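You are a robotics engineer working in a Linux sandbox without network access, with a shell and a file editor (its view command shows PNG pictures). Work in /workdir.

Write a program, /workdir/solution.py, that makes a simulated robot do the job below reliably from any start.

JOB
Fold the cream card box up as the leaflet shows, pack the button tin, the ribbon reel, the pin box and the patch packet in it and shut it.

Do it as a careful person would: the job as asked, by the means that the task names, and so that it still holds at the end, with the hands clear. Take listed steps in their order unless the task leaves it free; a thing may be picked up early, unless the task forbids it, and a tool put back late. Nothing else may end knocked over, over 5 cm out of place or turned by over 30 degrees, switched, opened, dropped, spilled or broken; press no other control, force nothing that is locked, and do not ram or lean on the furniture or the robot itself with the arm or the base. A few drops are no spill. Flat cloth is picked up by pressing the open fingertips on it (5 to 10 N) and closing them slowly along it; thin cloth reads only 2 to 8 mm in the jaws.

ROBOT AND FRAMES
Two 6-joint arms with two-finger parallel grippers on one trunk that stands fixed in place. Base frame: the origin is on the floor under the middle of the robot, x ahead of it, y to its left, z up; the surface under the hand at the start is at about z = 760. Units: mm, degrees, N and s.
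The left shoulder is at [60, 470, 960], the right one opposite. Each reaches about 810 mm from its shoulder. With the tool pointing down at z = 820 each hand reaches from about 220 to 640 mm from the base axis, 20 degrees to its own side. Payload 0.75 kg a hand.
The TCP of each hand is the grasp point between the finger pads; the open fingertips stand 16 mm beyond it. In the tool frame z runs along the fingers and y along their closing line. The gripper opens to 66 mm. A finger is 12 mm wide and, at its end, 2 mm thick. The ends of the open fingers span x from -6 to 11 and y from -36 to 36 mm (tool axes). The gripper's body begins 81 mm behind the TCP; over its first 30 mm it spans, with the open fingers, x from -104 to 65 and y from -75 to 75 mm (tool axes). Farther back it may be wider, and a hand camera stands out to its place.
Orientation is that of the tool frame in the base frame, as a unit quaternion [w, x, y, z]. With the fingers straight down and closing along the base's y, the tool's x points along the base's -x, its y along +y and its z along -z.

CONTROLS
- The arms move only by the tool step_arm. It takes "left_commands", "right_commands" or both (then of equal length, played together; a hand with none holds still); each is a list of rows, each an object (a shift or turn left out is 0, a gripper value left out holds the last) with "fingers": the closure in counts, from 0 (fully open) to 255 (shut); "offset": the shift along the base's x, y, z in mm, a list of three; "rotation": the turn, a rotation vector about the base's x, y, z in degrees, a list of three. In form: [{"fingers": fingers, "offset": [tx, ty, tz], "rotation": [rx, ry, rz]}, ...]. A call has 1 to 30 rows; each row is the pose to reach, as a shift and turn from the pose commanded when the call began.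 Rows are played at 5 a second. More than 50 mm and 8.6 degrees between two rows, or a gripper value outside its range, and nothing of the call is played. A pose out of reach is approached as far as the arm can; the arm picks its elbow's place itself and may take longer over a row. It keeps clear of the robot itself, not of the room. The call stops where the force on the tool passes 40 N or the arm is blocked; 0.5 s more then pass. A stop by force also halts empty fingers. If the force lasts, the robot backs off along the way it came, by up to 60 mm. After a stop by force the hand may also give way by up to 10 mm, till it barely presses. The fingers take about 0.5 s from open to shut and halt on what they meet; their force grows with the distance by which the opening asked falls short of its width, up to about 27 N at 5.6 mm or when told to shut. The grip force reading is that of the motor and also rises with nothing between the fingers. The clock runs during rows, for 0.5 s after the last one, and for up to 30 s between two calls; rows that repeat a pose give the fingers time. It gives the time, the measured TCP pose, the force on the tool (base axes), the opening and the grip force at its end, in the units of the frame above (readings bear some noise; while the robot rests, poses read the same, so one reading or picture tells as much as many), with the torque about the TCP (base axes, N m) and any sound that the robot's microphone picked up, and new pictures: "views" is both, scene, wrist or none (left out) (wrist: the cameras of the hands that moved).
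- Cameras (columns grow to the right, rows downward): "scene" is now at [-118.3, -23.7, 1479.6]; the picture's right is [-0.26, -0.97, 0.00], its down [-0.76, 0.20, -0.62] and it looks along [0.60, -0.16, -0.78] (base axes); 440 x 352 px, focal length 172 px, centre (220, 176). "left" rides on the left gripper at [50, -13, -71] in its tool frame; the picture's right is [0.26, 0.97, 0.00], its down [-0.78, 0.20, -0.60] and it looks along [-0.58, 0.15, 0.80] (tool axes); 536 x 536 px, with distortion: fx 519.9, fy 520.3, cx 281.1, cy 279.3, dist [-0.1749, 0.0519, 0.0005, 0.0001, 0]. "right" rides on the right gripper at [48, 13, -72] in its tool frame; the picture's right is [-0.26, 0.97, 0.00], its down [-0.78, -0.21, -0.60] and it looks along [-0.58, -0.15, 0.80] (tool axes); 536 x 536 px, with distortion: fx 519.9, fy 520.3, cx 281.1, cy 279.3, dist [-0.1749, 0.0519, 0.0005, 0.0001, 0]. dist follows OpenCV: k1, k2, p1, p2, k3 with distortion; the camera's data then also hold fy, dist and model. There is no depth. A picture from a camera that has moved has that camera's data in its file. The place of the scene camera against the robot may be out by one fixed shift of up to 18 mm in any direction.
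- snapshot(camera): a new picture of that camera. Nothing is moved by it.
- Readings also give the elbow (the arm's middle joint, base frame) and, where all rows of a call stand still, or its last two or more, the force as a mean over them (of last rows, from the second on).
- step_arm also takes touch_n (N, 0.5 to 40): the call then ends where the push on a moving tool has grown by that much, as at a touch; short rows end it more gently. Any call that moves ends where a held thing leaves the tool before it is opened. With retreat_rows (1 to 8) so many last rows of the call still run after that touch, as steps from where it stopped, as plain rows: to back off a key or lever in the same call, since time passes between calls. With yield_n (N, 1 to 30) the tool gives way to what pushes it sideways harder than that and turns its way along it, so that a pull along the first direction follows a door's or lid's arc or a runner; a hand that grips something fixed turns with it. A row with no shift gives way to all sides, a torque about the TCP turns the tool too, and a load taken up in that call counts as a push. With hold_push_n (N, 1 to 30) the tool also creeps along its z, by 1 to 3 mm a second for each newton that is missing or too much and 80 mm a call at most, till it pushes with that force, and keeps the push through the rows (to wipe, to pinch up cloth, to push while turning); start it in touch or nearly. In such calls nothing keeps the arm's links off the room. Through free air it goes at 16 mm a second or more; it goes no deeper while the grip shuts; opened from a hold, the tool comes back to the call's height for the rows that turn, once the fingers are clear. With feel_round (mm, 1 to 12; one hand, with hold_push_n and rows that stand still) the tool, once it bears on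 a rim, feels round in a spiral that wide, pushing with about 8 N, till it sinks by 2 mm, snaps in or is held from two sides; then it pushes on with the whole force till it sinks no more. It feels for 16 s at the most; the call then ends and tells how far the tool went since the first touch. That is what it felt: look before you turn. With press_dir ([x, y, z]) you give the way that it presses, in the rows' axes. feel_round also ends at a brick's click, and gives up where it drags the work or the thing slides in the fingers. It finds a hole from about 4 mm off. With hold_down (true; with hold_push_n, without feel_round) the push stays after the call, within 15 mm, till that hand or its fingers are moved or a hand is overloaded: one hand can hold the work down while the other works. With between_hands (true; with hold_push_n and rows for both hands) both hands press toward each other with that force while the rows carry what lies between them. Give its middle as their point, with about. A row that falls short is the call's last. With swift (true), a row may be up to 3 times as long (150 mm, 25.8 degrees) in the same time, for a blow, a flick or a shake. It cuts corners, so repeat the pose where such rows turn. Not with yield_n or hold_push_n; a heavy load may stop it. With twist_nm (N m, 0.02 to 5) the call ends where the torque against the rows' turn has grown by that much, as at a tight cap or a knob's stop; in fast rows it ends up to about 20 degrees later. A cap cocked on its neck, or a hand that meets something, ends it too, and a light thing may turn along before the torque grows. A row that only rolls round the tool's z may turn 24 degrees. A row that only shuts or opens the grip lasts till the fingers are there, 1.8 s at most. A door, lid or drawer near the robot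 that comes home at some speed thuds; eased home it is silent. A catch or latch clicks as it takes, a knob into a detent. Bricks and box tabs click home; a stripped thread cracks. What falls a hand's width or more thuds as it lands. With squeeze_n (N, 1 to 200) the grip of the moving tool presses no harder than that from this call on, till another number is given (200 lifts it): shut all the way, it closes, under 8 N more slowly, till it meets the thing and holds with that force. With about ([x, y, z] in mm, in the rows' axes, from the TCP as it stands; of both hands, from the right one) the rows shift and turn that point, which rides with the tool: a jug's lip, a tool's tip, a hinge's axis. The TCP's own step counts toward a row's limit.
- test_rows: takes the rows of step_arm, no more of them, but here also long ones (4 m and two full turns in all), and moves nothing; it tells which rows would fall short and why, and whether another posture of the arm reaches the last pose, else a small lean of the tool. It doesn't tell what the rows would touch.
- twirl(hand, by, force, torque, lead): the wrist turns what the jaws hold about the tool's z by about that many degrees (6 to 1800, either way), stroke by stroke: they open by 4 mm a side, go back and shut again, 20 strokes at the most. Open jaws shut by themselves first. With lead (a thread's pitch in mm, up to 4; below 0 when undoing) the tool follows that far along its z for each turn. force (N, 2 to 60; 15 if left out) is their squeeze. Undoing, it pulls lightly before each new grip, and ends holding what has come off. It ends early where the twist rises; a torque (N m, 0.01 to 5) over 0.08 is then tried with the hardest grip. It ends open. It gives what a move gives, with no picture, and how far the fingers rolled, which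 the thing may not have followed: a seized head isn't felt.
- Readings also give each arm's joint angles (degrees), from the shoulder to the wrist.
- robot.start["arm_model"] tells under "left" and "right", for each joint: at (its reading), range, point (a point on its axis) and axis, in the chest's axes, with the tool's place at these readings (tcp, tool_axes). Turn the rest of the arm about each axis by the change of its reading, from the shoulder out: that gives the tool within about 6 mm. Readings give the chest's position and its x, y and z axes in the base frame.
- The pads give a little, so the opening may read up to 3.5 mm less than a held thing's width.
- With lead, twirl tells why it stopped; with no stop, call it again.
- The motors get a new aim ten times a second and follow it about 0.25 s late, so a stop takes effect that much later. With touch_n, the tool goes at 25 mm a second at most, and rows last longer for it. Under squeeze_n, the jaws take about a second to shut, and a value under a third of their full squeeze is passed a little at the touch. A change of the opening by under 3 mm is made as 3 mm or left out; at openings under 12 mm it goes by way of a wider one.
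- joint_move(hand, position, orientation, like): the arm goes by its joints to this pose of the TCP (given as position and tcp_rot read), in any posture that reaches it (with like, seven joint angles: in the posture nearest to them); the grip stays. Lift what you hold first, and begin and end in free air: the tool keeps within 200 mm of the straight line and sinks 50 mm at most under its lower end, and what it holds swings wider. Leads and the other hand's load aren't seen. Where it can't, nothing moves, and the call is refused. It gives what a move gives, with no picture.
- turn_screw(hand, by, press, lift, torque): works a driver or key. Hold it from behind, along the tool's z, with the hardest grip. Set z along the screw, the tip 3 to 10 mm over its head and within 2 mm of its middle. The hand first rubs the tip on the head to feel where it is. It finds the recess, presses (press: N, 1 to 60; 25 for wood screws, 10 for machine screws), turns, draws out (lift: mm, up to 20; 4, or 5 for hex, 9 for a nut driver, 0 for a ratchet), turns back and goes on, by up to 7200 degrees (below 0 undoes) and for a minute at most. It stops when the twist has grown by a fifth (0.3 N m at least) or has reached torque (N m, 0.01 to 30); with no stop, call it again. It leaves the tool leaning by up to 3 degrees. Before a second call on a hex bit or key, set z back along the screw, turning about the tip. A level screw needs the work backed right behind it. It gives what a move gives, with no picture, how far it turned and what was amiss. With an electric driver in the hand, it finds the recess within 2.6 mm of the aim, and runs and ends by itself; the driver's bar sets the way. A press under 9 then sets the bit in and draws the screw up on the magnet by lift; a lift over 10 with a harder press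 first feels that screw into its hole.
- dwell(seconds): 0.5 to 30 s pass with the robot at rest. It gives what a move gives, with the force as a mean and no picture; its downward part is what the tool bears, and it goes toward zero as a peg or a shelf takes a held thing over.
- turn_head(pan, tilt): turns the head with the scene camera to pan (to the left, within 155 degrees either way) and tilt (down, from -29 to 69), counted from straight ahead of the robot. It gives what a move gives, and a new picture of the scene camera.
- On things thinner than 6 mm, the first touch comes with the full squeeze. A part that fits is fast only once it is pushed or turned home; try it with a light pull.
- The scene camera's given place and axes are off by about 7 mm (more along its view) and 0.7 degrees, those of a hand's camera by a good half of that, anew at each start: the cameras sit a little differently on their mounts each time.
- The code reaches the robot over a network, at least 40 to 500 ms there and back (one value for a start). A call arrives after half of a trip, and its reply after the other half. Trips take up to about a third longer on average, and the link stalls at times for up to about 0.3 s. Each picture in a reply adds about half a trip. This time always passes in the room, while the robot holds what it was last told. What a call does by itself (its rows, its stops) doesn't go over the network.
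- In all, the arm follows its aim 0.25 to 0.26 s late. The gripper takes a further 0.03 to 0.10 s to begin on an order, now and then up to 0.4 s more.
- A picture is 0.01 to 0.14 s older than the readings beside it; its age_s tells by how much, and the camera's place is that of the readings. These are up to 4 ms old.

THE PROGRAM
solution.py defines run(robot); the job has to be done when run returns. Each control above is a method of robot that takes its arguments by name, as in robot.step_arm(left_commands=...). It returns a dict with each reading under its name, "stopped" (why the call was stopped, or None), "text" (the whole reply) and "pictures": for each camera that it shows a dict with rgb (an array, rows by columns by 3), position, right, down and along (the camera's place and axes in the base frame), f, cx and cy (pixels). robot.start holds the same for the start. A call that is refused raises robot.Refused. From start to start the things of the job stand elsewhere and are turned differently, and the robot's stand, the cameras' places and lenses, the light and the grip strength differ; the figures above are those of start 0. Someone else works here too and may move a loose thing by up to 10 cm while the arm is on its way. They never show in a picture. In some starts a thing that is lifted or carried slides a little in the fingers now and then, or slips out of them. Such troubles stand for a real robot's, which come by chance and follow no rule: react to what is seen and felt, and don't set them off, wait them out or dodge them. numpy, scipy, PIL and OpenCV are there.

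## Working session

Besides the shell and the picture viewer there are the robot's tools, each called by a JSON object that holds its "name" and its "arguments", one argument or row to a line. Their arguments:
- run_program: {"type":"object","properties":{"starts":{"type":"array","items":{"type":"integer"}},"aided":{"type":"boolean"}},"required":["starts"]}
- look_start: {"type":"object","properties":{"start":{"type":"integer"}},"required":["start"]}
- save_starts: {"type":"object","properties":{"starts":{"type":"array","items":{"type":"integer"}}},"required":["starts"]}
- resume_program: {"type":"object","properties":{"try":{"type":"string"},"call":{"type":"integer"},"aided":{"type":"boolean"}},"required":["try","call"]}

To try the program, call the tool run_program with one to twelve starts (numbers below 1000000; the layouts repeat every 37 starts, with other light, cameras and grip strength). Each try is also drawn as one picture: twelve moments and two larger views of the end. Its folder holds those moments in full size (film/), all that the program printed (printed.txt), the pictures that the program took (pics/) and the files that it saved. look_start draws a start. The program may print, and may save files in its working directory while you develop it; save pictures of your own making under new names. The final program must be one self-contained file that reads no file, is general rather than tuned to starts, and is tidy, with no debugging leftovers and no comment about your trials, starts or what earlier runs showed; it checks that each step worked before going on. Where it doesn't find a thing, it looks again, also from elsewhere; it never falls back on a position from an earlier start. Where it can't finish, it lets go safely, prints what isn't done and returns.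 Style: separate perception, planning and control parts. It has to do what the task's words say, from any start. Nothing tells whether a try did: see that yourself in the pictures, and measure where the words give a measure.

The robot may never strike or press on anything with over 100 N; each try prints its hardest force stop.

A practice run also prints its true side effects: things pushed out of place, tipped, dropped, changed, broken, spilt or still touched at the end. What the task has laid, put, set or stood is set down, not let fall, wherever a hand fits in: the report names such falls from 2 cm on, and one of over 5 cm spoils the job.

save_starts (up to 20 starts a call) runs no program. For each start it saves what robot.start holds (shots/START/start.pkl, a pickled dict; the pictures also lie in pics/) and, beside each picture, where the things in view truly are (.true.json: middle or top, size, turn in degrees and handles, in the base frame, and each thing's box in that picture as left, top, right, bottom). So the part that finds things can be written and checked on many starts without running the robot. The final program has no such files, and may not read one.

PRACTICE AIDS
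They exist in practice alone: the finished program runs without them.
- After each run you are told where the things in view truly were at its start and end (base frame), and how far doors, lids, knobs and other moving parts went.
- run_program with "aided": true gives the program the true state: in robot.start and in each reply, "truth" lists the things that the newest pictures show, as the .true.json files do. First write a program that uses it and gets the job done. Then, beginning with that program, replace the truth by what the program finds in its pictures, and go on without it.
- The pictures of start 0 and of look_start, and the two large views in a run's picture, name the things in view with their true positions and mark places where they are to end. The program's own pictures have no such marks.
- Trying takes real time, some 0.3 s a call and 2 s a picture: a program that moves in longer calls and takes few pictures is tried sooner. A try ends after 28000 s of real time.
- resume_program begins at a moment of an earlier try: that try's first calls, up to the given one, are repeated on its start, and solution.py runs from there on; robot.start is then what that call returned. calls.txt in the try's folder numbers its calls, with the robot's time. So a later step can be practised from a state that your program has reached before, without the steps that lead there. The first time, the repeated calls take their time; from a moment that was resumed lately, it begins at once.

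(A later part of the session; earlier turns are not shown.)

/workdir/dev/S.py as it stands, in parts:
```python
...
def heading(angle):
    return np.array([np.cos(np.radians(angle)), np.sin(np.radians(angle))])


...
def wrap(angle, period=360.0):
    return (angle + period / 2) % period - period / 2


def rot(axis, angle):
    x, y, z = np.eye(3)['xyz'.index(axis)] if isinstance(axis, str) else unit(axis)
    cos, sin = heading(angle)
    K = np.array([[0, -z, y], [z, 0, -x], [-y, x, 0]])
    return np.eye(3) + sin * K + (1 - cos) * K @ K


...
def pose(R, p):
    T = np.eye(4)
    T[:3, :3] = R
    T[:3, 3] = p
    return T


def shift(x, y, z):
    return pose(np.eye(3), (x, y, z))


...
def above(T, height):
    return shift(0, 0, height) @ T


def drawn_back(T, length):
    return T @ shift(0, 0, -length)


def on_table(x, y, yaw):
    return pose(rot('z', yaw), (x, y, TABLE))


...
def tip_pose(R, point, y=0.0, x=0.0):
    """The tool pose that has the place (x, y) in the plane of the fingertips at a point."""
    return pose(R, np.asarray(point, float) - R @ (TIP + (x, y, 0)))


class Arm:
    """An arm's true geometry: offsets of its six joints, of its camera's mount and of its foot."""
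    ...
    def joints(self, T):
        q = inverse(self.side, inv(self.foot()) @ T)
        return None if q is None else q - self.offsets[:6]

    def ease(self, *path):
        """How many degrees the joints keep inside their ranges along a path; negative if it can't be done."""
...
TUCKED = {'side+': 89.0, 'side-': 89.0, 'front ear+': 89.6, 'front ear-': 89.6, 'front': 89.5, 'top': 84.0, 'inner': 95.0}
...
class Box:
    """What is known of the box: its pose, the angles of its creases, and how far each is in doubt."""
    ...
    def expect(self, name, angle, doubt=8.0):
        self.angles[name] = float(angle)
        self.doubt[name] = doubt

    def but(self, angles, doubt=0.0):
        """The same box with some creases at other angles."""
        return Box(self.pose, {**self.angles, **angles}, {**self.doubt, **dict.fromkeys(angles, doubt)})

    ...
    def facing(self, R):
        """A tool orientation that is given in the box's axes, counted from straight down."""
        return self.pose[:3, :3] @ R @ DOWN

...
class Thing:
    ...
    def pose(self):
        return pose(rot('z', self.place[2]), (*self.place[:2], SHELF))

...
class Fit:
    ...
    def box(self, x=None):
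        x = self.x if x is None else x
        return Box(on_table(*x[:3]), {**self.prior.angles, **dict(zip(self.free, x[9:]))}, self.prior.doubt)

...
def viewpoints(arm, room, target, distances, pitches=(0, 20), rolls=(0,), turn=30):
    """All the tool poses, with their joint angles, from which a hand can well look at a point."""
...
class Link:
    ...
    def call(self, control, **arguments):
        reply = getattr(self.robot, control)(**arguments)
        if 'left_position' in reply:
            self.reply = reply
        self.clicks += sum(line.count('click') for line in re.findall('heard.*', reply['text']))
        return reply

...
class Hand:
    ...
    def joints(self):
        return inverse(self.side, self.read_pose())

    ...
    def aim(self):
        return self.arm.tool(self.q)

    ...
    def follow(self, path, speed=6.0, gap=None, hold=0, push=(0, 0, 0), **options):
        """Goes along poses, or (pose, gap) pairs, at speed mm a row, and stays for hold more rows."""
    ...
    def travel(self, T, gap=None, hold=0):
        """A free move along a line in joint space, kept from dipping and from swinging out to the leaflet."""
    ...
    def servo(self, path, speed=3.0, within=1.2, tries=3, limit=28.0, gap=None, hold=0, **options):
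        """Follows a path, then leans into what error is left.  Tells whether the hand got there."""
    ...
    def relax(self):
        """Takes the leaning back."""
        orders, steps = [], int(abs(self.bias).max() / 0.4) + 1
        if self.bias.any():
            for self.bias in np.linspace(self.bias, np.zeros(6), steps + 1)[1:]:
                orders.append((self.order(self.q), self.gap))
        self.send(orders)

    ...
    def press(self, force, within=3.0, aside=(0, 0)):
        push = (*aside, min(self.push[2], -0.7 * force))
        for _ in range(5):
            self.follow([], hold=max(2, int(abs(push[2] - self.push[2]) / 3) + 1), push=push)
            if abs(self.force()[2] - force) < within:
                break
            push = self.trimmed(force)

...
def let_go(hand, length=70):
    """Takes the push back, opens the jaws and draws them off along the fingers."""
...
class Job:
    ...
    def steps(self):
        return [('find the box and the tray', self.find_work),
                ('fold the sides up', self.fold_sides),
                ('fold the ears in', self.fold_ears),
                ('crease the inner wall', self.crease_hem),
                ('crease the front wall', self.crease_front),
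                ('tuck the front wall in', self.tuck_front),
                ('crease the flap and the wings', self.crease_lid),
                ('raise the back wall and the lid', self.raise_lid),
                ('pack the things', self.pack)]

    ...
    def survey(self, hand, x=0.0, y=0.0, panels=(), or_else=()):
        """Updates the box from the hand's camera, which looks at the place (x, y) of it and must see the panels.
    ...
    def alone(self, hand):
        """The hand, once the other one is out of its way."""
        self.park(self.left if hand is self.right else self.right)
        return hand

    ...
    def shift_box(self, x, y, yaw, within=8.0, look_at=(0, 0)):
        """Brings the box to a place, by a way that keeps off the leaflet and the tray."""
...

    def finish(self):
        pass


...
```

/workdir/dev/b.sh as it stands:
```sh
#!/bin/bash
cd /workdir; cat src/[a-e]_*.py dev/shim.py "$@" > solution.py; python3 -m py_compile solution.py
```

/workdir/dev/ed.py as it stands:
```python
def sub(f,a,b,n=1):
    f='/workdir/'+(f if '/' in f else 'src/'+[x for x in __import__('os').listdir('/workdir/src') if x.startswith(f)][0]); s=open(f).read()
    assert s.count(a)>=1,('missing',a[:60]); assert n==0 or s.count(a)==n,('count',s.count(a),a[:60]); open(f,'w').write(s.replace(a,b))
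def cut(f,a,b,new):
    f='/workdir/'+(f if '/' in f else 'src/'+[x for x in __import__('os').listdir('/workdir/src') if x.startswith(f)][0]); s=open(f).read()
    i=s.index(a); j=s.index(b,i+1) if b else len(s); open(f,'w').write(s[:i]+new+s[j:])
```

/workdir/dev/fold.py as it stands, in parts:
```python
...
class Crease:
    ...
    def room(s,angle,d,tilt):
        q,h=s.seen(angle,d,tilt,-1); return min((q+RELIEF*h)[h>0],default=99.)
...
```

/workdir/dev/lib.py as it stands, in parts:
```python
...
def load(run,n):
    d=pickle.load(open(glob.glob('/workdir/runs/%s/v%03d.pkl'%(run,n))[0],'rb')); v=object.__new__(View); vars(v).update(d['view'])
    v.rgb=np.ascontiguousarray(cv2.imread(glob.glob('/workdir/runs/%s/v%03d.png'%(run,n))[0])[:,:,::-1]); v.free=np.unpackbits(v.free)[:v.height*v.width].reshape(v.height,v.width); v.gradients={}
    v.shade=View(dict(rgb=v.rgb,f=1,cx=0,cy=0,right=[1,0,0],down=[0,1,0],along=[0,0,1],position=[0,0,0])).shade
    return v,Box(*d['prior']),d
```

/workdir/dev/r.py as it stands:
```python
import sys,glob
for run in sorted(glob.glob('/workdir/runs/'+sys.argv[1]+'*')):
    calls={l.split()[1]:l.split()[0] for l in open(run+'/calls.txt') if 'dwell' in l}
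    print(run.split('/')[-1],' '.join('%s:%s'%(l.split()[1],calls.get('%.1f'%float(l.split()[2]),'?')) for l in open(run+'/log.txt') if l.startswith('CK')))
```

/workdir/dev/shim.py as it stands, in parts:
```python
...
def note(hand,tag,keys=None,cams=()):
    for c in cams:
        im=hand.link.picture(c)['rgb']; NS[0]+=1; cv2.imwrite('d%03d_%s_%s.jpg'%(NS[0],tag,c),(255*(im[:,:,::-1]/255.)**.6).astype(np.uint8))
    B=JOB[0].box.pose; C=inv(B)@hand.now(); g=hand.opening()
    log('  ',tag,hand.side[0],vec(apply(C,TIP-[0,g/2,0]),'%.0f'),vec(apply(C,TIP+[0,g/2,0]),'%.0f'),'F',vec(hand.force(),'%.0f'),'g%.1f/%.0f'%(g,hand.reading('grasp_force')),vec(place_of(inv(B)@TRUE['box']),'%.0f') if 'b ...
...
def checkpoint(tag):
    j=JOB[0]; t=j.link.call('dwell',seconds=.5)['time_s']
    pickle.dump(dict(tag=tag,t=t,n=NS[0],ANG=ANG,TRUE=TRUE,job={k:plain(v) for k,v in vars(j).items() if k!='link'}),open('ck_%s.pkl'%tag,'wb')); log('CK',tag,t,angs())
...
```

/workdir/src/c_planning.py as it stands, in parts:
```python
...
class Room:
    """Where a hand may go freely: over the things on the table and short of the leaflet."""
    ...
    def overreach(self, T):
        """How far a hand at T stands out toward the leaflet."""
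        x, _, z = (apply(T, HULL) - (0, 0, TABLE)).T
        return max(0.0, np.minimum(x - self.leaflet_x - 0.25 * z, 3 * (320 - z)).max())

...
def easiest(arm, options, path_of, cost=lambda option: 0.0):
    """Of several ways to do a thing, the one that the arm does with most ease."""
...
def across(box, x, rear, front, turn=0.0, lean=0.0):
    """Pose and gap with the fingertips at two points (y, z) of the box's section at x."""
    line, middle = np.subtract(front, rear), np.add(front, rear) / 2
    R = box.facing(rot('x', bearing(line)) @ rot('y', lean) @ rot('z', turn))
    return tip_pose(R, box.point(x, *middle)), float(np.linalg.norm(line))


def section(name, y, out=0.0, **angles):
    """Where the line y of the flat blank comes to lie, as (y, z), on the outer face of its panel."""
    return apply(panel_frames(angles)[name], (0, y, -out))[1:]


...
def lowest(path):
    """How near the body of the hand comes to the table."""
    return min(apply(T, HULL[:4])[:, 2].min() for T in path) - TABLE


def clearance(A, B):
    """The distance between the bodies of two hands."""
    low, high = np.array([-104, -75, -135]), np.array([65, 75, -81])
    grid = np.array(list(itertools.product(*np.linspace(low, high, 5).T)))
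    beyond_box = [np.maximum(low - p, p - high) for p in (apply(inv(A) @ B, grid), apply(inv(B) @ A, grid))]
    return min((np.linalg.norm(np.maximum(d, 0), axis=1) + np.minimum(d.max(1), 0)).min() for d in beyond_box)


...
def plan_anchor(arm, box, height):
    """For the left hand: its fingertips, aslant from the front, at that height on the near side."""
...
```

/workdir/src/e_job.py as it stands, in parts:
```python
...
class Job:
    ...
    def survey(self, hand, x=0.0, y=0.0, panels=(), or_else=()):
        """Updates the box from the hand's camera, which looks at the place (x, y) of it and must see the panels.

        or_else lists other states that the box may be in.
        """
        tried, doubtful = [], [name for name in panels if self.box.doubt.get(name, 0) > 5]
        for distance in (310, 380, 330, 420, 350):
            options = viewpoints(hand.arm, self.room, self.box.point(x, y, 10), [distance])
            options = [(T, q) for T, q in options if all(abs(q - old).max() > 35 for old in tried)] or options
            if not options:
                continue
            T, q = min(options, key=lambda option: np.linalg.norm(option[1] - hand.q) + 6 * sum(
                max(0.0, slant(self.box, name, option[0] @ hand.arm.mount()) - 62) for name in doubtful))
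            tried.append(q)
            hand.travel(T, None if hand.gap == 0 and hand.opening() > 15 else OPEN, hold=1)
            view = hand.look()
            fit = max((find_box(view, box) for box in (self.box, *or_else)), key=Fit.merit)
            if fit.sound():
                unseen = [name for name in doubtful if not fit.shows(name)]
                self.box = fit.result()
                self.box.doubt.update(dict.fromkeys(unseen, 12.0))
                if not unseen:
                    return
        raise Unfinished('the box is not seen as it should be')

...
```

```bash
cd /workdir && grep -l back_hold dev/e*.py; for f in $(grep -l back_hold dev/e*.py | tail -2); do echo "-- $f"; cat $f; done; for r in runs/04[678]_* runs/05[34]_*; do echo $r; cut -c1-190 $r/log.txt 2>/dev/null | tail -14; done
```

```text
dev/e19.py
-- dev/e19.py
def run(robot):
    st=restore(robot); R,L,OFF,B=st['R'],st['L'],st['OFF'],st['B']; DBG['B']=B=OFF@where(robot,('right','left','scene'))
    DBG['K']=['back','lid','flap','wing+','wing-']
    R.relax(); R.follow([pose(None,B[:3,:3]@[18,0,0])@R.aim],5); R.follow([pose(None,B[:3,:3]@[0,-40,90])@R.aim],15); note(L,'free',('scene',))
    T,g=back_hold(B,87,41); R.travel(T@pose(None,[0,0,-90]),g); R.follow([T@pose(None,[0,0,-8])],10); R.servo([T],2); R.follow([back_hold(B,89,37)],2,hold=2); note(R,'back',('right','scene'))
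    L.follow([],gap=20,hold=3); L.follow([L.aim@pose(None,[0,0,-100])],10); note(R,'Lout',('scene',))
    for e in (30,24):
        R.servo([back_hold(B,90,e)],2,limit=15); note(R,'e%d'%e,('scene',))
    checkpoint(robot,'backed',R=R,L=L,OFF=OFF,B=B)
    DBG['B']=B=OFF@where(robot,('right','left','scene')); e=180-ANG['back']-ANG['lid']
    opts=[(t,l) for l in (0,12,-12) for t in (0,180) if all(L.reaches(flap_push(B,*a,t,l)[0]) and L.joints(flap_push(B,*a,t,l)[0])[4]>24 for a in ((e,40),(e,105),(8,100)))]; log(opts); t,l=opts[0]
    P=lambda *a,**k: flap_push(B,*a,t,l,**k)
    L.travel(P(e,40)[0]@pose(None,[0,0,-70]),30); L.follow([P(e,40,out=5)],10); note(L,'at',('left','scene'))
    for f in (60,80,95,108):
        L.servo([P(e,f)],3,limit=15); note(L,'f%d'%f,('scene',))
    for e2 in (18,14,10,8):
        L.servo([P(e2,108-(18-e2))],3,limit=15); note(L,'e%d'%e2,('scene',))
    note(L,'in',('left','right'))
    R.follow([back_hold(B,90,5)],2); R.press(12); note(R,'R',('scene',))
    L.relax(); L.follow([L.aim@pose(None,[0,0,-40])],5); note(L,'off',('scene',))
    top=lambda z: across(B,-20,np.array([62,z])+heading(132),[62,z],t,l)[0]
    L.follow([(top(105),0)],8); L.follow([top(56)],3)
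    for f in (12,22): L.press(f); note(L,'press',('scene',))
    L.follow([top(100)],4); R.relax(); R.follow([R.aim@pose(None,[0,0,-80])],5); robot.dwell(seconds=5); note(R,'end',('scene','left','right'))
runs/046_start19
CHECKPOINT wingpinch 1117.2
SHORT right hand out of reach, approached as far as the arm can: row 1 (row 1: joint 5 at its end (1 is at the shoulder); short by 6.0 mm and 0.0 
off [44.7 -9.1 234.0] [44.6 11.5 212.3] F [-2.8 -4.3 0.0] g29.9/0.1 (-4.0 1.1 0.0|-0.2 0.1 0.6) flap=39.5 back=70.1 lid=48.6 wing-=89.4 wing+=69.2
STOP stopped in row 4 (right hand): the force on the tool passed 
pushed [115.6 -27.4 182.0] [115.7 -24.5 182.3] F [13.6 -1.3 30.0] g2.9/28.0 (2.6 14.8 31.2|1.2 18.9 -7.4) flap=-45.9 back=20.9 lid=112.1 wing-=68.6 wing+=59.3
STOP duet stopped in row 5 (right hand): the force on the tool passed its limit at 40 N (t
down [-72.6 3.3 149.3] [-63.3 3.7 147.4] F [-2.2 6.4 0.4] g9.5/32.7 (4.5 20.5 26.5|1.3 16.0 -8.7) flap=-46.7 back=21.9 lid=115.2 wing-=61.9 wing+=50.7
 R [107.8 -11.2 173.0] [108.0 -8.1 173.2] F [0.8 -0.2 6.4] g3.1/28.9 (4.4 20.5 26.5|1.3 15.9 -8.8) flap=-46.7 back=21.9 lid=115.3 wing-=61.8 wing+=50.5
down [-73.0 16.4 137.4] [-64.8 16.7 135.9] F [0.8 -1.1 4.9] g8.3/32.5 (10.8 30.7 20.2|1.1 12.1 -9.8) flap=-46.1 back=22.4 lid=115.0 wing-=61.6 wing+=50.8
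 R [104.3 0.3 172.7] [104.5 3.5 173.0] F [-9.2 -4.1 19.0] g3.2/29.9 (10.7 30.6 20.2|1.1 12.2 -9.8) flap=-46.1 back=22.4 lid=115.0 wing-=61.6 wing+=50.8
down [-74.3 25.2 126.8] [-66.1 25.5 125.5] F [-0.5 -0.9 7.3] g8.3/33.4 (16.0 36.4 15.4|0.8 9.2 -10.4) flap=-44.8 back=23.0 lid=115.3 wing-=59.8 wing+=48.8
 R [101.7 9.8 170.4] [102.0 13.7 170.8] F [-12.5 -5.7 27.8] g4.0/31.7 (15.9 36.3 15.6|0.8 9.3 -10.4) flap=-44.7 back=23.0 lid=115.3 wing-=60.0 wing+=49.0
end [101.7 9.8 170.4] [102.0 13.7 170.8] F [-12.5 -5.7 27.8] g4.0/31.7 (16.3 36.5 15.3|0.8 9.1 -10.3) flap=-45.2 back=23.1 lid=115.3 wing-=59.6 wing+=48.6
CHECKPOINT hooked 1141.3
runs/047_start19
RESUME wingpinch 1117.2 1117.2
[ 42.6  31.5  59.9 -18.  115.5  55.8] [ 37.1  21.   63.9  -6.6 105.2  52.9]
off [54.6 -8.7 275.3] [54.8 34.0 266.2] F [4.7 2.3 2.0] g43.7/0.0 (-3.7 1.2 0.2|-0.1 0.1 0.5) flap=39.5 wing-=89.3 lid=48.6 wing+=69.2 back=70.1
[ 20.   27.3  58.8   6.9 103.2  38. ]
beside [120.7 -28.9 132.1] [120.7 -28.9 132.1] F [-4.7 -0.3 -1.0] g0.0/0.1 (-3.3 1.2 0.2|-0.0 0.1 0.3) flap=39.5 wing-=89.2 lid=48.6 wing+=69.2 back=70.1
pushed [90.0 -19.2 133.7] [90.0 -19.2 133.7] F [0.6 -0.8 -1.7] g0.0/0.0 (-7.9 -2.6 0.2|0.1 0.0 -0.5) flap=39.5 wing-=89.1 lid=48.4 wing+=99.9 back=70.2
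down [-96.2 -10.9 149.5] [-94.4 -10.9 149.4] F [2.4 -5.9 0.0] g1.8/33.4 (-8.3 -2.4 -0.1|0.1 -0.1 -1.4) flap=39.5 wing-=88.0 lid=49.3 wing+=93.4 back=75.1
 R [91.3 -4.1 118.2] [91.3 -4.1 118.2] F [-2.7 -1.0 0.7] g0.0/0.0 (-8.3 -2.4 -0.2|0.1 -0.1 -1.4) flap=39.5 wing-=88.0 lid=49.3 wing+=93.4 back=75.0
down [-96.4 6.8 135.3] [-94.4 6.8 135.2] F [1.1 -4.3 0.2] g2.0/33.3 (-8.8 -2.7 -0.1|-0.0 -0.1 -1.7) flap=39.5 wing-=87.7 lid=51.8 wing+=93.7 back=80.6
 R [90.8 9.8 102.3] [90.8 9.8 102.3] F [-2.6 -1.5 1.3] g0.0/0.0 (-8.8 -2.6 -0.0|0.1 -0.1 -1.7) flap=39.5 wing-=87.7 lid=51.8 wing+=93.7 back=80.6
down [-96.2 22.1 121.6] [-94.2 22.1 121.5] F [-0.8 -2.8 3.9] g2.0/32.7 (-9.1 -2.4 -0.0|0.0 -0.1 -2.0) flap=39.6 wing-=87.7 lid=52.4 wing+=92.3 back=86.9
 R [91.1 20.9 83.1] [91.1 20.9 83.1] F [-2.3 -2.4 0.5] g0.0/0.0 (-9.1 -2.4 -0.0|0.0 -0.1 -2.0) flap=39.6 wing-=87.7 lid=52.4 wing+=92.4 back=86.9
end [91.1 20.9 83.1] [91.1 20.9 83.1] F [-2.3 -2.4 0.5] g0.0/0.0 (-9.2 -2.4 0.1|-0.0 -0.1 -2.0) flap=39.6 wing-=87.7 lid=52.4 wing+=92.2 back=86.9
CHECKPOINT hooked 1140.9
runs/048_start19
f60 [-34.5 62.6 144.0] [-34.6 82.5 121.7] F [-2.8 5.2 -0.9] g29.9/0.1 (-6.5 1.7 -0.3|0.1 -0.0 0.3) wing+=86.8 wing-=87.3 flap=65.1 lid=61.2 back=90.3
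f80 [-33.8 56.8 137.3] [-33.9 76.9 115.1] F [-1.9 5.7 0.5] g29.9/0.1 (-6.1 0.7 -0.3|0.1 -0.1 0.3) wing+=86.8 wing-=87.3 flap=80.0 lid=61.8 back=90.2
f95 [-34.8 50.4 131.9] [-34.9 70.3 109.6] F [2.5 -1.7 1.0] g29.9/0.8 (-6.5 -1.7 -0.3|0.1 0.0 1.0) wing+=86.8 wing-=87.3 flap=92.5 lid=63.0 back=89.9
f108 [-34.6 46.1 130.7] [-34.5 66.3 108.4] F [0.4 3.6 1.0] g30.1/0.9 (-6.6 -2.0 -0.3|0.2 -0.0 1.3) wing+=86.8 wing-=87.3 flap=100.2 lid=62.9 back=89.9
e18 [-37.9 54.2 96.3] [-38.0 74.6 74.1] F [-2.4 5.8 0.7] g30.1/1.0 (-7.6 -2.5 -0.4|0.1 -0.0 1.9) wing+=87.2 wing-=87.5 flap=96.2 lid=75.5 back=89.3
e14 [-36.1 55.9 92.5] [-36.1 76.0 70.2] F [0.3 -1.1 2.7] g30.1/0.3 (-7.6 -2.6 -0.1|0.0 0.0 1.9) wing+=87.3 wing-=87.6 flap=95.1 lid=77.0 back=89.3
e10 [-36.6 59.2 78.9] [-36.8 79.1 56.9] F [-5.4 3.3 3.7] g29.7/0.1 (-7.6 -1.4 -0.3|0.1 -0.0 2.1) wing+=87.5 wing-=87.7 flap=94.3 lid=82.1 back=89.1
e8 [-35.4 58.3 77.3] [-35.5 77.3 55.7] F [0.2 -2.9 12.3] g28.8/0.0 (-7.6 -1.4 -0.0|0.0 -0.0 2.1) wing+=87.5 wing-=87.7 flap=94.0 lid=83.0 back=88.8
in [-35.4 58.3 77.3] [-35.5 77.3 55.7] F [0.2 -2.9 12.3] g28.8/0.0 (-7.6 -1.5 0.0|-0.1 -0.0 2.1) wing+=87.5 wing-=87.7 flap=94.0 lid=83.0 back=88.8
R [13.8 -96.8 38.6] [13.9 -44.9 57.1] F [-1.4 -2.3 12.3] g55.1/0.7 (-7.5 -1.4 -0.4|0.0 0.0 2.1) wing+=87.6 wing-=87.7 flap=94.3 lid=84.8 back=89.9
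off [-33.8 90.5 100.9] [-33.7 110.5 78.7] F [4.2 -5.8 -1.9] g29.9/0.1 (-8.3 -0.2 -0.3|0.1 -0.0 1.8) wing+=87.8 wing-=87.8 flap=90.4 lid=89.4 back=89.1
press [-20.8 62.5 49.1] [-20.8 62.5 49.1] F [-2.0 1.1 10.3] g0.0/25.8 (-8.4 -0.6 -0.3|0.1 0.0 1.9) wing+=87.9 wing-=87.8 flap=86.0 lid=93.2 back=89.0
press [-20.7 62.6 48.9] [-20.7 62.6 48.9] F [2.7 -5.4 21.8] g0.0/25.3 (-8.5 -0.6 -0.2|-0.1 0.0 1.9) wing+=87.9 wing-=87.8 flap=86.0 lid=93.2 back=89.0
end [18.8 -120.8 114.5] [18.7 -69.2 132.8] F [0.1 0.2 -2.9] g54.7/0.1 (-10.3 1.7 -0.1|-0.0 0.1 2.2) wing+=87.9 wing-=87.8 flap=86.2 lid=93.2 back=89.0
runs/053_start19
d48 | 86 g+4.8 N14 P+5 | 98 g+8.5 N11 P+6 | 128 g-1.0 N18 P+6 | 158 g-0.5 N20 P+5 => got 163 rest 84.1 moved [-5.   0.6 -0.4]
[ 395.7 -230.3    3.5]
left [-67.3  60.8  47.9 -21.5  34.2  30.7]
sync 0.8999999999998636 [-1.2 -3.4  3.1]
anchor [-97.9 34.2 31.2] [-95.9 34.2 31.2] F [1.9 -3.0 16.8] g2.0/33.1 (-4.5 3.0 0.0|-0.1 -0.2 0.4) flap=92.1 wing+=84.1 wing-=86.5 bear+=75.9 bear-=75.0
pinch [6.6 -315.0 30.5] [6.6 -313.2 30.3] F [2.9 -0.6 -0.1] g1.8/32.8 (-4.6 3.1 0.2|0.0 -0.2 0.4) flap=94.2 wing+=84.1 wing-=86.5 bear+=75.9 bear-=75.0
CHECKPOINT pinch 1145.8
26/0/76 [9.4 -285.0 129.4] [9.3 -283.2 129.0] F [0.7 -0.5 -3.5] g1.8/32.7 (-4.1 4.0 0.3|-0.0 -0.1 1.0) flap=72.7 lid=16.7 wing+=84.1 wing-=86.5 back=13.7 bear+=75.9 bear-=75.4
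55/0/70 [9.6 -201.3 204.1] [9.5 -199.7 203.0] F [-3.0 0.0 -5.6] g2.0/32.6 (-3.8 3.6 3.3|-2.0 -0.1 1.2) flap=60.7 lid=44.9 wing+=84.1 wing-=86.5 back=16.6 bear+=77.2 bear-=77.2
68/0/68 [12.5 -158.0 224.7] [12.4 -156.6 223.3] F [-2.8 -1.6 -5.3] g2.0/33.6 (-2.4 3.4 6.2|-4.0 -0.1 1.8) flap=59.5 lid=51.4 wing+=84.1 wing-=86.5 back=20.9 bear+=79.4 bear-=79.6
78/0/60 [15.3 -122.4 236.5] [15.2 -121.1 235.0] F [-3.7 -2.8 -4.4] g2.0/33.1 (-0.7 4.8 7.2|-4.6 -0.1 2.7) flap=52.2 lid=53.8 wing+=84.1 wing-=86.5 back=27.8 bear+=82.0 bear-=82.1
33/3/101 [4.6 -253.9 149.3] [4.5 -252.4 147.7] F [0.8 2.0 0.9] g2.2/32.4 (-4.6 3.3 3.4|-0.7 -1.3 0.8) flap=97.7 lid=24.7 wing+=84.1 wing-=86.5 back=13.7 bear+=76.9 bear-=80.2
free [9.5 -222.5 200.5] [7.3 -202.4 178.2] F [0.7 -0.7 -1.7] g30.1/0.0 (-5.4 3.5 0.1|0.1 -0.1 0.6) flap=92.5 lid=22.4 wing+=84.1 wing-=86.5 back=6.9 bear+=76.9 bear-=80.2
CHECKPOINT raised 1178.8
runs/054_start19
pinched [-81.8 -56.5 31.9] [-95.2 -55.1 31.8] F [3.5 1.4 -2.1] g13.5/0.4 (0.7 8.3 0.2|-0.1 -0.0 2.0) flap=92.1 wing+=84.0 wing-=86.4 bear+=75.9 bear-=172.0
up [-60.4 -94.4 113.1] [-117.4 -65.9 112.4] F [1.3 -0.8 -1.5] g63.7/0.1 (2.6 9.7 0.2|-0.1 -0.0 2.5) flap=92.1 wing+=84.0 wing-=86.4 bear+=75.9 bear-=95.5
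down [126.4 -79.7 32.7] [74.2 -116.3 31.9] F [0.1 0.4 1.4] g63.7/0.0 (2.7 9.7 0.1|0.1 -0.0 2.5) flap=92.1 wing+=84.0 wing-=86.4 bear+=75.9 bear-=95.5
swept [105.1 -63.9 30.7] [77.0 -71.0 30.4] F [0.1 -2.6 0.9] g29.0/0.9 (-1.5 9.1 0.1|-0.1 -0.1 3.0) flap=92.1 wing+=84.0 wing-=86.4 bear+=124.5 bear-=95.5
pinched [101.7 -60.4 30.5] [91.4 -61.1 30.4] F [-1.4 -2.9 0.6] g10.4/1.1 (-4.4 9.3 0.2|0.1 0.0 3.4) flap=92.1 wing+=84.0 wing-=86.4 bear+=162.2 bear-=95.5
up [123.4 -66.7 113.6] [65.6 -94.6 113.1] F [-1.0 -0.5 -2.2] g64.1/0.0 (2.3 10.6 0.1|-0.1 0.0 3.0) flap=92.1 wing+=84.0 wing-=86.4 bear+=88.5 bear-=95.5
pinch [0.6 -315.1 30.8] [0.6 -313.3 30.7] F [1.5 0.1 3.7] g1.8/33.2 (-4.5 4.1 0.1|0.0 0.0 0.5) flap=92.8 wing+=84.0 wing-=86.4 bear+=88.5 bear-=95.5
26/0/76 [0.1 -287.3 128.1] [0.1 -285.5 127.7] F [0.2 -1.0 -3.0] g1.8/33.2 (-4.2 3.7 0.3|-0.1 -0.0 0.2) flap=73.8 lid=12.3 wing+=84.0 wing-=86.4 back=16.3 bear+=88.5 bear-=95.5
55/0/70 [1.1 -204.7 208.8] [1.1 -203.2 207.8] F [-2.9 -2.2 -1.4] g1.8/32.8 (-3.9 3.7 0.4|-0.2 0.1 0.3) flap=68.1 lid=12.8 wing+=83.9 wing-=86.4 back=44.4 bear+=88.5 bear-=95.5
68/0/68 [1.6 -156.2 229.9] [1.6 -154.9 228.6] F [-2.3 -2.6 -1.4] g1.8/32.9 (-3.9 3.6 0.6|-0.2 0.1 0.3) flap=66.2 lid=12.1 wing+=83.9 wing-=86.4 back=57.8 bear+=88.6 bear-=95.5
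80/0/58 [2.4 -112.0 242.1] [2.4 -110.8 240.8] F [-2.0 -3.2 -1.1] g1.8/32.5 (-3.3 4.2 0.6|-0.2 -0.0 0.6) flap=57.4 lid=10.6 wing+=83.9 wing-=86.4 back=70.4 bear+=89.0 bear-=95.5
35/0/101 [-0.6 -254.7 150.7] [-0.6 -253.4 149.4] F [0.7 0.4 1.6] g1.8/32.8 (-4.3 3.6 0.3|-0.0 -0.3 0.3) flap=101.1 lid=1.5 wing+=83.9 wing-=86.4 back=33.4 bear+=88.5 bear-=95.5
free [-0.1 -221.2 201.8] [-0.7 -200.4 180.2] F [0.1 -0.1 -1.5] g29.9/0.0 (-4.3 3.8 0.2|0.1 -0.0 0.3) flap=92.5 lid=-0.8 wing+=83.9 wing-=86.4 back=25.3 bear+=88.5 bear-=95.5
CHECKPOINT raised 1227.5
```

```bash
cd /workdir/dev && cat > p1.py <<'EOF'
from ed import *
open('/workdir/src/c_planning.py','a').write('''

def behind(box, total, out=0.0):
    """For the right hand: its shut fingers behind the lid, with the back wall and the lid bent by a total angle."""
    back = min(90.0, np.interp(total, (25, 95, 104), (25, 85, 90)))
    dip, radius = np.interp(total, (25, 120, 180), (40, 50, 70)), np.interp(total, (125, 160), (153, 115))
    out += 2 + (173 - radius) * np.tan(np.radians(max(0.0, dip + 23 - total)))
    point = section('lid', -142.7 - radius, out, back=back, lid=total - back)
    return tip_pose(box.facing(rot('x', 90 - dip)), box.point(30, *point))


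def plan_flap(arm, box, other):
    """For the left hand, from the front: one fingertip over the lid's edge, the other bends the flap and leads it in."""
    total = box.angles['back'] + box.angles['lid']

    def path(option):
        rise, turn, lean = option
        steps = [(total, flap) for flap in np.linspace(box.angles['flap'] - 14, 110, 5)]
        steps += [(down, 110 - 0.8 * (down - 162)) for down in (162, 166, 169, 172)]
        points = [section('flap', -341, back=89, lid=down - 89, flap=flap) for down, flap in steps]
        return [across(box, -35, point + 30 * heading(180 - rise), point, turn, lean) for point in points]

    def poses(option):
        return [T for T, _ in path(option)]

    return path(easiest(arm, itertools.product((48, 40), (0, 180, 168, -168), (0, 12, -12)), poses,
                        lambda option: 0.1 * (abs(option[2]) - option[0]) + 0.2 * abs(wrap(option[1], 180))
                        + 0.5 * max(0.0, 25 - clearance(poses(option)[0], other))))
''')
sub('e',"""                ('pack the things', self.pack)]""","""                ('pack the things', self.pack),
                ('shut the box', self.shut)]""")
sub('e',"    def finish(self):",'''    def swing_lid(self):
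        """The left hand holds the box down while the right one brings the lid over, till the wings are in."""
        left, right = self.left, self.right
        self.survey(self.alone(left), -30, 20)
        approach, anchor = plan_anchor(left.arm, self.box, 53)
        left.travel(above(anchor, 45), 0.0)
        left.servo([above(anchor, 7)], 6, tries=2)
        left.follow([anchor], 2)
        left.press(15)
        self.room.fence_y = self.box.pose[1, 3] - 20
        self.survey(right, 0, -130)
        self.room.fence_y = np.inf
        total = self.box.angles['back'] + self.box.angles['lid']
        start, back = behind(self.box, total, 12), -42 * self.box.pose[:3, 1]
        right.travel(shift(*back + (0, 0, 150)) @ start, 0.0)
        right.follow([shift(*back + (0, 0, 20)) @ start, start], 10)
        right.follow([behind(self.box, angle) for angle in np.linspace(total + 5, 140, 14)], 8)
        let_go(left, 90)
        right.follow([behind(self.box, angle) for angle in (145, 150, 155)], 6)
        self.box = self.box.but({'back': 89, 'flap': self.box.angles['flap']}, 3.0)
        self.box.expect('lid', 66, 7.0)

    def shut(self):
        left, right = self.left, self.right
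        self.shift_box(*self.station, within=12)
        self.swing_lid()
        self.survey(left, -20, 50)
        path = plan_flap(left.arm, self.box, right.aim())
        left.travel(drawn_back(path[0][0], 70), path[0][1])
        left.servo(path[:1], 8, within=1.5, tries=2)
        for step in path[1:]:
            left.servo([step], within=1.5, limit=15, tries=2)
        right.follow([behind(self.box, angle) for angle in (165, 172)], 4)
        left.relax()
        left.follow([drawn_back(left.aim(), 70)], 6)
        right.follow([behind(self.box, 183)], 3)
        right.press(14)
        right.rise()

    def finish(self):''')
EOF
python3 p1.py; cd ..; cat src/[a-e]_*.py > dev/S.py; cat > dev/t9.py <<'EOF'
from S import *
np.set_printoptions(precision=0,suppress=True,linewidth=200)
R,L=Arm('right'),Arm('left')
for x,y in ((388,-238),(410,-238),(410,-255)):
    b=Box(on_table(x,y,0),{**TUCKED,'back ear+':80,'back ear-':80,'flap':55,'wing+':97,'wing-':97,'back':89,'lid':66}); print(x,y)
    print([round(R.ease(behind(b,t))) for t in range(20,185,15)],R.ease(shift(0,-42,150)@behind(b,25,12)),lowest([behind(b,20,12)]), Room().overreach(behind(b,25)))
    p=[T for T,_ in plan_flap(L,b,behind(b,155))]; print(L.ease(*p,drawn_back(p[0],70)),L.joints(p[0]),L.joints(p[-1]),lowest(p),[round(clearance(T,behind(b,155))) for T in p],[round(clearance(plan_anchor(L,b,53)[1],behind(b,t))) for t in (110,125,140)])
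EOF
cd dev; python3 t9.py; cat > x1.py <<'EOF'
def setup(job):
    f=job.swing_lid
    def sw(): OPT['trace']=2; OPT['keys']=['back','lid','flap','wing+','wing-']; OPT['cams']=('scene',); f(); checkpoint('swung')
    job.swing_lid=sw
def extra(job):
    job.link.call('dwell',seconds=10); note(job.right,'end',cams=('scene','right'))
EOF
cd ..; dev/b.sh dev/x1.py; python3 dev/r.py 076
```

```text
388 -238
[31, 40, 39, 41, 44, 49, 47, 41, 35, 30, 27] 19.736981622843814 48.723366635919206 0.0
10.402116609126786 [-58.  48.  58. -40.  38. 146.] [-59.  56.  56. -45.  33. 152.] 72.55253513389152 [70, 65, 59, 53, 45, 52, 59, 65, 71] [192, 150, 104]
410 -238
[29, 37, 38, 40, 43, 48, 48, 43, 37, 32, 29] 19.133170355386014 48.723366635919206 0.0
7.335446346302923 [-56.  51.  52. -39.  41. 145.] [-57.  59.  50. -43.  36. 151.] 72.55253513389152 [70, 65, 59, 53, 45, 52, 59, 65, 71] [158, 119, 72]
410 -255
[28, 36, 37, 38, 42, 47, 50, 44, 38, 33, 29] 17.175745039758468 48.723366635919206 0.0
4.487846618594229 [-61.  50.  54. -21.  29. -52.] [-61.  58.  52. -25.  23. -48.] 62.484598364021736 [71, 67, 61, 54, 47, 53, 60, 65, 72] [203, 163, 117]
076_start9 crease_lid:729 pinch_back_ears:761 raise_lid:794
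```

{"name": "resume_program", "arguments": {
  "try": "076_start9",
  "call": 729,
  "aided": true
}}

```text
start 9: the program ran to its end; ended at 1326 s after 1 calls; force stops 2, the hardest at 40 N; side effects: none; picture: runs/077_start9/film.png
truly, at the start (base frame, mm): cream card box middle [495.0, -400.0, 761.0], turned 180.0 degrees; button tin middle [394.0, -34.0, 774.0], turned 101.0 degrees; cream card box inside top [495.0, -402.0, 763.0], turned 180.0 degrees; ribbon reel middle [462.0, 67.0, 774.0], turned 101.0 degrees; pin box middle [378.0, 50.0, 773.0], turned 101.0 degrees; patch packet middle [479.0, -18.0, 774.0], turned 101.0 degrees; wooden tray middle [428.0, 16.0, 766.0], turned 101.0 degrees; cream card box right side middle [373.0, -400.0, 761.0], turned to 0.0 degrees (shut 90.0, open 0.0); cream card box inner wall middle [495.0, -226.0, 761.0], turned to 0.0 degrees (shut 90.0, open 0.0); cream card box right back ear middle [373.0, -517.0, 761.0], turned to 0.0 degrees (shut 90.0, open 0.0); cream card box right front ear middle [373.0, -283.0, 761.0], turned to -0.0 degrees (shut 90.0, open 0.0); cream card box wall top middle [495.0, -254.0, 761.0], turned to 0.0 degrees (shut 90.0, open 0.0); cream card box back wall middle [495.0, -518.0, 761.0], turned to -0.0 degrees (shut 90.0, open 0.0); blue shorts middle [419.0, 291.0, 791.0], its own corners (two of the hem, then the upper outer ends) [[370.0, 307.0, 761.0], [412.0, 191.0, 761.0], [453.0, 240.0, 761.0], [450.0, 285.0, 761.0]], the middle of its top edge [512.0, 321.0, 765.0], 26% lying open; cream card box front wall middle [495.0, -283.0, 761.0], turned to -0.0 degrees (shut 90.0, open 0.0); cream card box right lid wing middle [383.0, -633.0, 761.0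], turned to 0.0 degrees (shut 90.0, open 0.0)
truly, at the end (base frame, mm): cream card box middle [422.0, -246.0, 762.0], turned -180.0 degrees; button tin middle [394.0, -34.0, 774.0], turned 101.0 degrees; cream card box inside top [423.0, -247.0, 763.0], turned -180.0 degrees; ribbon reel middle [462.0, 67.0, 774.0], turned 101.0 degrees; pin box middle [378.0, 50.0, 773.0], turned 101.0 degrees; patch packet middle [479.0, -18.0, 774.0], turned 101.0 degrees; cream card box right lid wing middle [333.0, -478.0, 781.0], turned to 94.5 degrees (shut 90.0, open 0.0); blue shorts middle [419.0, 291.0, 791.0], its own corners (two of the hem, then the upper outer ends) [[370.0, 307.0, 761.0], [412.0, 191.0, 761.0], [453.0, 240.0, 761.0], [450.0, 285.0, 761.0]], the middle of its top edge [512.0, 321.0, 765.0], 26% lying open; cream card box lid flap middle [423.0, -574.0, 778.0], turned to 53.1 degrees (shut 90.0, open 0.0); cream card box lid middle [423.0, -475.0, 761.0], turned to 0.0 degrees (shut 90.0, open 0.0); cream card box right back ear middle [353.0, -343.0, 787.0], turned to 70.6 degrees (shut 90.0, open 0.0); cream card box left lid wing middle [513.0, -478.0, 781.0], turned to 95.5 degrees (shut 90.0, open 0.0); cream card box back wall middle [423.0, -363.0, 762.0], turned to -0.0 degrees (shut 90.0, open 0.0); cream card box left back ear middle [492.0, -339.0, 787.0], turned to 79.3 degrees (shut 90.0, open 0.0); cream card box right side middle [326.0, -246.0, 787.0], turned to 89.2 degrees (shut 90.0, open 0.0); red t-shirt middle [636.0, 300.0, 792.0], its own corners (two of the hem, then the upper outer ends) [[557.0, 296.0, 761.0], [629.0, 304.0, 761.0], [685.0, 202.0, 761.0], [581.0, 377.0, 761.0]], the middle of its top edge [720.0, 278.0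, 765.0], 20% lying open
truly, parts that move: cream card box right side turns from 90 (shut) to 0 (open) degrees: 0 at the start, 0 to 89.2 on the way, 89.2 at the end; cream card box inner wall turns from 90 (shut) to 0 (open) degrees: 0 at the start, 0 to 91.6 on the way, 91.6 at the end; cream card box right back ear turns from 90 (shut) to 0 (open) degrees: 0 at the start, 0 to 70.7 on the way, 70.6 at the end; cream card box right front ear turns from 90 (shut) to 0 (open) degrees: -0 at the start, -0 to -0 on the way, -0 at the end; cream card box wall top turns from 90 (shut) to 0 (open) degrees: 0 at the start, 0 to 87.7 on the way, 87.6 at the end; cream card box back wall turns from 90 (shut) to 0 (open) degrees: -0 at the start, -0.1 to -0 on the way, -0 at the end; cream card box front wall turns from 90 (shut) to 0 (open) degrees: -0 at the start, -0 to 89.4 on the way, 89.4 at the end; cream card box right lid wing turns from 90 (shut) to 0 (open) degrees: 0 at the start, 0 to 172 on the way, 94.5 at the end
FAIL the box is not seen as it should be
```

```bash
cd /workdir && cut -c1-200 runs/077_start9/log.txt
```

```text
RESUME /workdir/runs/076_start9/ck_crease_lid.pkl
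 t1326 l v66 [416 -236 1] [-6 10 1] None top=88(-4 0.0)
FAIL Unfinished('the box is not seen as it should be') [('raise_lid', 1861), ('survey', 2063), ('survey', 1694)]
END 1326.2 w-=94 flap=53 be-=71 w+=96 be+=79 s-=89 top=88 fe+=90 inner=92 front=89 s+=89 fe-=90
```

```bash
cd /workdir/dev && cat > t9.py <<'EOF'
from S import *
np.set_printoptions(precision=0,suppress=True,linewidth=200)
L=Arm('left'); room=Room()
for h in (88,160):
  room.height=h
  for x,y in ((388,-238),(416,-255)):
    b=Box(on_table(x,y,0))
    for t in ((-30,20),(-30,50),(-40,80)):
        print(h,x,y,t,[[len(viewpoints(L,room,b.point(*t,10),[d],(p,),(r,),15)) for p,r in ((0,0),(-15,0),(0,-25),(0,25),(-10,30),(-10,-30))] for d in (310,380,420)])
EOF
python3 t9.py
```

```text
88 388 -238 (-30, 20) [[0, 4, 2, 5, 0, 3], [0, 3, 1, 4, 4, 2], [0, 3, 1, 4, 4, 2]]
88 388 -238 (-30, 50) [[0, 4, 3, 6, 0, 3], [0, 4, 2, 4, 5, 3], [2, 4, 2, 4, 5, 3]]
88 388 -238 (-40, 80) [[2, 4, 3, 6, 0, 4], [3, 4, 2, 5, 5, 3], [3, 3, 2, 5, 4, 3]]
88 416 -255 (-30, 20) [[0, 3, 0, 3, 0, 3], [0, 3, 0, 5, 4, 3], [0, 3, 1, 4, 4, 2]]
88 416 -255 (-30, 50) [[0, 5, 2, 5, 0, 4], [0, 3, 2, 5, 4, 3], [0, 3, 2, 4, 4, 2]]
88 416 -255 (-40, 80) [[0, 4, 4, 6, 0, 3], [1, 4, 2, 4, 4, 3], [2, 4, 3, 4, 4, 3]]
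160 388 -238 (-30, 20) [[0, 0, 0, 0, 0, 0], [0, 3, 1, 4, 0, 2], [0, 3, 1, 4, 0, 2]]
160 388 -238 (-30, 50) [[0, 0, 0, 0, 0, 0], [0, 4, 2, 4, 0, 3], [2, 4, 2, 4, 0, 3]]
160 388 -238 (-40, 80) [[2, 0, 0, 0, 0, 0], [3, 4, 2, 5, 0, 3], [3, 3, 2, 5, 0, 3]]
160 416 -255 (-30, 20) [[0, 0, 0, 0, 0, 0], [0, 3, 0, 5, 0, 3], [0, 3, 1, 4, 0, 2]]
160 416 -255 (-30, 50) [[0, 0, 0, 0, 0, 0], [0, 3, 2, 5, 0, 3], [0, 3, 2, 4, 0, 2]]
160 416 -255 (-40, 80) [[0, 0, 0, 0, 0, 0], [1, 4, 2, 4, 0, 3], [2, 4, 3, 4, 0, 3]]
```

```bash
cd /workdir/dev && cat > p1.py <<'EOF'
from ed import *
sub('e',"""        for distance in (310, 380, 330, 420, 350):
            options = viewpoints(hand.arm, self.room, self.box.point(x, y, 10), [distance])
""","""        aslant = ((0, -15), (0, 25), 15) if hand is self.left else ()  # the box is far for the left arm
        for distance in (310, 380, 330, 420, 350, 400):
            options = viewpoints(hand.arm, self.room, self.box.point(x, y, 10), [distance], *aslant)
""")
EOF
python3 p1.py; cd ..; dev/b.sh dev/x1.py
```

```text
(no output)
```

{"name": "resume_program", "arguments": {
  "try": "076_start9",
  "call": 729,
  "aided": true
}}

```text
start 9: the program ran to its end; ended at 1331 s after 3 calls; force stops 0; side effects: none; picture: runs/078_start9/film.png
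truly, at the start (base frame, mm): cream card box middle [495.0, -400.0, 761.0], turned 180.0 degrees; button tin middle [394.0, -34.0, 774.0], turned 101.0 degrees; cream card box inside top [495.0, -402.0, 763.0], turned 180.0 degrees; ribbon reel middle [462.0, 67.0, 774.0], turned 101.0 degrees; pin box middle [378.0, 50.0, 773.0], turned 101.0 degrees; patch packet middle [479.0, -18.0, 774.0], turned 101.0 degrees; wooden tray middle [428.0, 16.0, 766.0], turned 101.0 degrees; cream card box right side middle [373.0, -400.0, 761.0], turned to 0.0 degrees (shut 90.0, open 0.0); cream card box inner wall middle [495.0, -226.0, 761.0], turned to 0.0 degrees (shut 90.0, open 0.0); cream card box right back ear middle [373.0, -517.0, 761.0], turned to 0.0 degrees (shut 90.0, open 0.0); cream card box right front ear middle [373.0, -283.0, 761.0], turned to -0.0 degrees (shut 90.0, open 0.0); cream card box wall top middle [495.0, -254.0, 761.0], turned to 0.0 degrees (shut 90.0, open 0.0); cream card box back wall middle [495.0, -518.0, 761.0], turned to -0.0 degrees (shut 90.0, open 0.0); blue shorts middle [419.0, 291.0, 791.0], its own corners (two of the hem, then the upper outer ends) [[370.0, 307.0, 761.0], [412.0, 191.0, 761.0], [453.0, 240.0, 761.0], [450.0, 285.0, 761.0]], the middle of its top edge [512.0, 321.0, 765.0], 26% lying open; cream card box front wall middle [495.0, -283.0, 761.0], turned to -0.0 degrees (shut 90.0, open 0.0); cream card box right lid wing middle [383.0, -633.0, 761.0], turned to 0.0 degrees (shut 90.0, open 0.0)
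truly, at the end (base frame, mm): cream card box middle [422.0, -246.0, 762.0], turned -180.0 degrees; button tin middle [394.0, -34.0, 774.0], turned 101.0 degrees; cream card box inside top [423.0, -247.0, 763.0], turned -180.0 degrees; ribbon reel middle [462.0, 67.0, 774.0], turned 101.0 degrees; pin box middle [378.0, 50.0, 773.0], turned 101.0 degrees; patch packet middle [479.0, -18.0, 774.0], turned 101.0 degrees; cream card box right front ear middle [355.0, -157.0, 787.0], turned to 89.6 degrees (shut 90.0, open 0.0); cream card box wall top middle [422.0, -157.0, 813.0], turned to 87.6 degrees (shut 90.0, open 0.0); cream card box front wall middle [422.0, -154.0, 787.0], turned to 89.4 degrees (shut 90.0, open 0.0); cream card box inner wall middle [422.0, -161.0, 788.0], turned to 91.6 degrees (shut 90.0, open 0.0); wooden tray middle [428.0, 16.0, 766.0], turned 101.0 degrees; cream card box right side middle [326.0, -246.0, 787.0], turned to 89.2 degrees (shut 90.0, open 0.0); cream card box right lid wing middle [333.0, -478.0, 781.0], turned to 94.5 degrees (shut 90.0, open 0.0); cream card box lid flap middle [423.0, -574.0, 778.0], turned to 53.1 degrees (shut 90.0, open 0.0); cream card box left side middle [519.0, -245.0, 787.0], turned to 89.1 degrees (shut 90.0, open 0.0); cream card box lid middle [423.0, -475.0, 761.0], turned to 0.0 degrees (shut 90.0, open 0.0)
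truly, parts that move: cream card box right side turns from 90 (shut) to 0 (open) degrees: 0 at the start, 0 to 89.2 on the way, 89.2 at the end; cream card box inner wall turns from 90 (shut) to 0 (open) degrees: 0 at the start, 0 to 91.6 on the way, 91.6 at the end; cream card box right back ear turns from 90 (shut) to 0 (open) degrees: 0 at the start, 0 to 70.6 on the way, 70.6 at the end; cream card box right front ear turns from 90 (shut) to 0 (open) degrees: -0 at the start, -0 to 89.6 on the way, 89.6 at the end; cream card box wall top turns from 90 (shut) to 0 (open) degrees: 0 at the start, 0 to 87.6 on the way, 87.6 at the end; cream card box back wall turns from 90 (shut) to 0 (open) degrees: -0 at the start, -0 to -0 on the way, -0 at the end; cream card box front wall turns from 90 (shut) to 0 (open) degrees: -0 at the start, -0 to 89.4 on the way, 89.4 at the end; cream card box right lid wing turns from 90 (shut) to 0 (open) degrees: 0 at the start, 0 to 94.5 on the way, 94.5 at the end
FAIL the left hand does not reach
```

```bash
cd /workdir && cut -c1-170 runs/078_start9/log.txt
```

```text
RESUME /workdir/runs/076_start9/ck_crease_lid.pkl
 t1331 l v67 [421 -238 0] [-1 8 0] 0.65/417 top=88(-4 0.0)
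FAIL Unfinished('the left hand does not reach') [('raise_lid', 1863), ('plan_anchor', 1132), ('easiest', 910)]
END 1331.1 w-=94 flap=53 be-=71 w+=96 be+=79 s-=89 top=88 fe+=90 inner=92 front=89 s+=89 fe-=90
```

```bash
cd /workdir && cat src/[a-e]_*.py > dev/S.py; cd dev; cat > t9.py <<'EOF'
from S import *
np.set_printoptions(precision=0,suppress=True,linewidth=200)
L=Arm('left')
for x,y in ((388,-238),(410,-238),(424,-250),(410,-215)):
  for yaw in (-8,0,8):
    b=Box(on_table(x,y,yaw)); out=[]
    for yy in (38,52):
      for tilt in (34,40,46,52,58):
        T=tip_pose(b.facing(rot('x',-tilt)@rot('z',90)),b.point(-96.8,yy,32)); T2=tip_pose(b.facing(rot('x',-tilt)@rot('z',-90)),b.point(-96.8,yy,32))
        out.append(max(L.ease(T,drawn_back(T,90)),L.ease(T2,drawn_back(T2,90))))
    print(x,y,yaw,np.array(out),L.joints(T))
EOF
python3 t9.py; python3 -c "
import pickle;d=pickle.load(open('../runs/076_start9/ck_crease_lid.pkl','rb'));print(d['job']['left'][1]['arm'][1]['offsets'].round(1))"; python3 - <<'EOF'
import pickle
s=pickle.load(open('/workdir/shots/3/start.pkl','rb'))
for j in s['arm_model']['left']['joints'] if 'joints' in s['arm_model']['left'] else s['arm_model']['left']: print(j if not isinstance(j,dict) else j['range'],end=' ')
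EOF
```

```text
388 -238 -8 [ 0.  4.  6.  7.  7.  5.  8.  9. 10.  9.] [-60.  57.  68. -84.  32. -75.]
388 -238 0 [-0.  4.  7.  4.  2.  5.  8.  7.  3.  3.] [-64.  56.  70. -92.  22. -73.]
388 -238 8 [-4.  3.  1. -6. -7.  3.  7. -1. -6. -7.] [ -68.   56.   70. -103.   12.  -69.]
410 -238 -8 [-5.  1.  4.  5.  5.  1.  5.  7.  7.  7.] [-58.  59.  63. -79.  34. -79.]
410 -238 0 [-6.  1.  4.  6.  5.  1.  5.  8.  6.  5.] [-62.  58.  66. -86.  24. -78.]
410 -238 8 [-999.   -0.    3.   -4.   -5.   -1.    5.    2.   -4.   -5.] [-66.  58.  66. -93.  14. -78.]
424 -250 -8 [-999.  -10.   -3.   -0.    0. -999.   -2.    2.    3.    3.] [-57.  63.  55. -73.  35. -86.]
424 -250 0 [-999.   -8.   -1.    1.    2. -999.   -0.    3.    5.    5.] [-61.  61.  59. -77.  25. -88.]
424 -250 8 [-999. -999.   -2.   -2.   -3. -999.   -2.    3.   -2.   -4.] [-65.  61.  59. -77.  15. -94.]
410 -215 -8 [ 4.  7.  9.  9.  9.  8. 10. 11. 11. 11.] [-57.  55.  71. -85.  34. -71.]
410 -215 0 [ 4.  8.  9.  5.  5.  8. 11.  8.  5.  6.] [-61.  54.  74. -95.  25. -68.]
410 -215 8 [ 3.  7.  1. -4. -4.  7.  9.  0. -4. -3.] [ -64.   54.   74. -108.   16.  -62.]
[  1.1   0.5  -0.3  -2.7  -2.9  -3.7  -0.1  -0.4  -0.4   1.4   0.9  -1.9
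  -0.5   0.1   0.  -19.1  10.   -0.7]
at range point axis slides tcp tool_axes 
```

```bash
cd /workdir && python3 - <<'EOF'
import pickle
s=pickle.load(open('/workdir/shots/3/start.pkl','rb'))
print(s['arm_model']['left']['range'], s['arm_model']['left']['at'])
EOF
```

```text
[[-175.0, 175.0], [-104.0, 70.0], [0.0, 0.0], [2.0, 178.0], [-175.0, 175.0], [-105.0, 126.0], [-175.0, 175.0]] [61.59, 23.16, 0.01, 60.26, 0.03, 97.5, 61.24]
```

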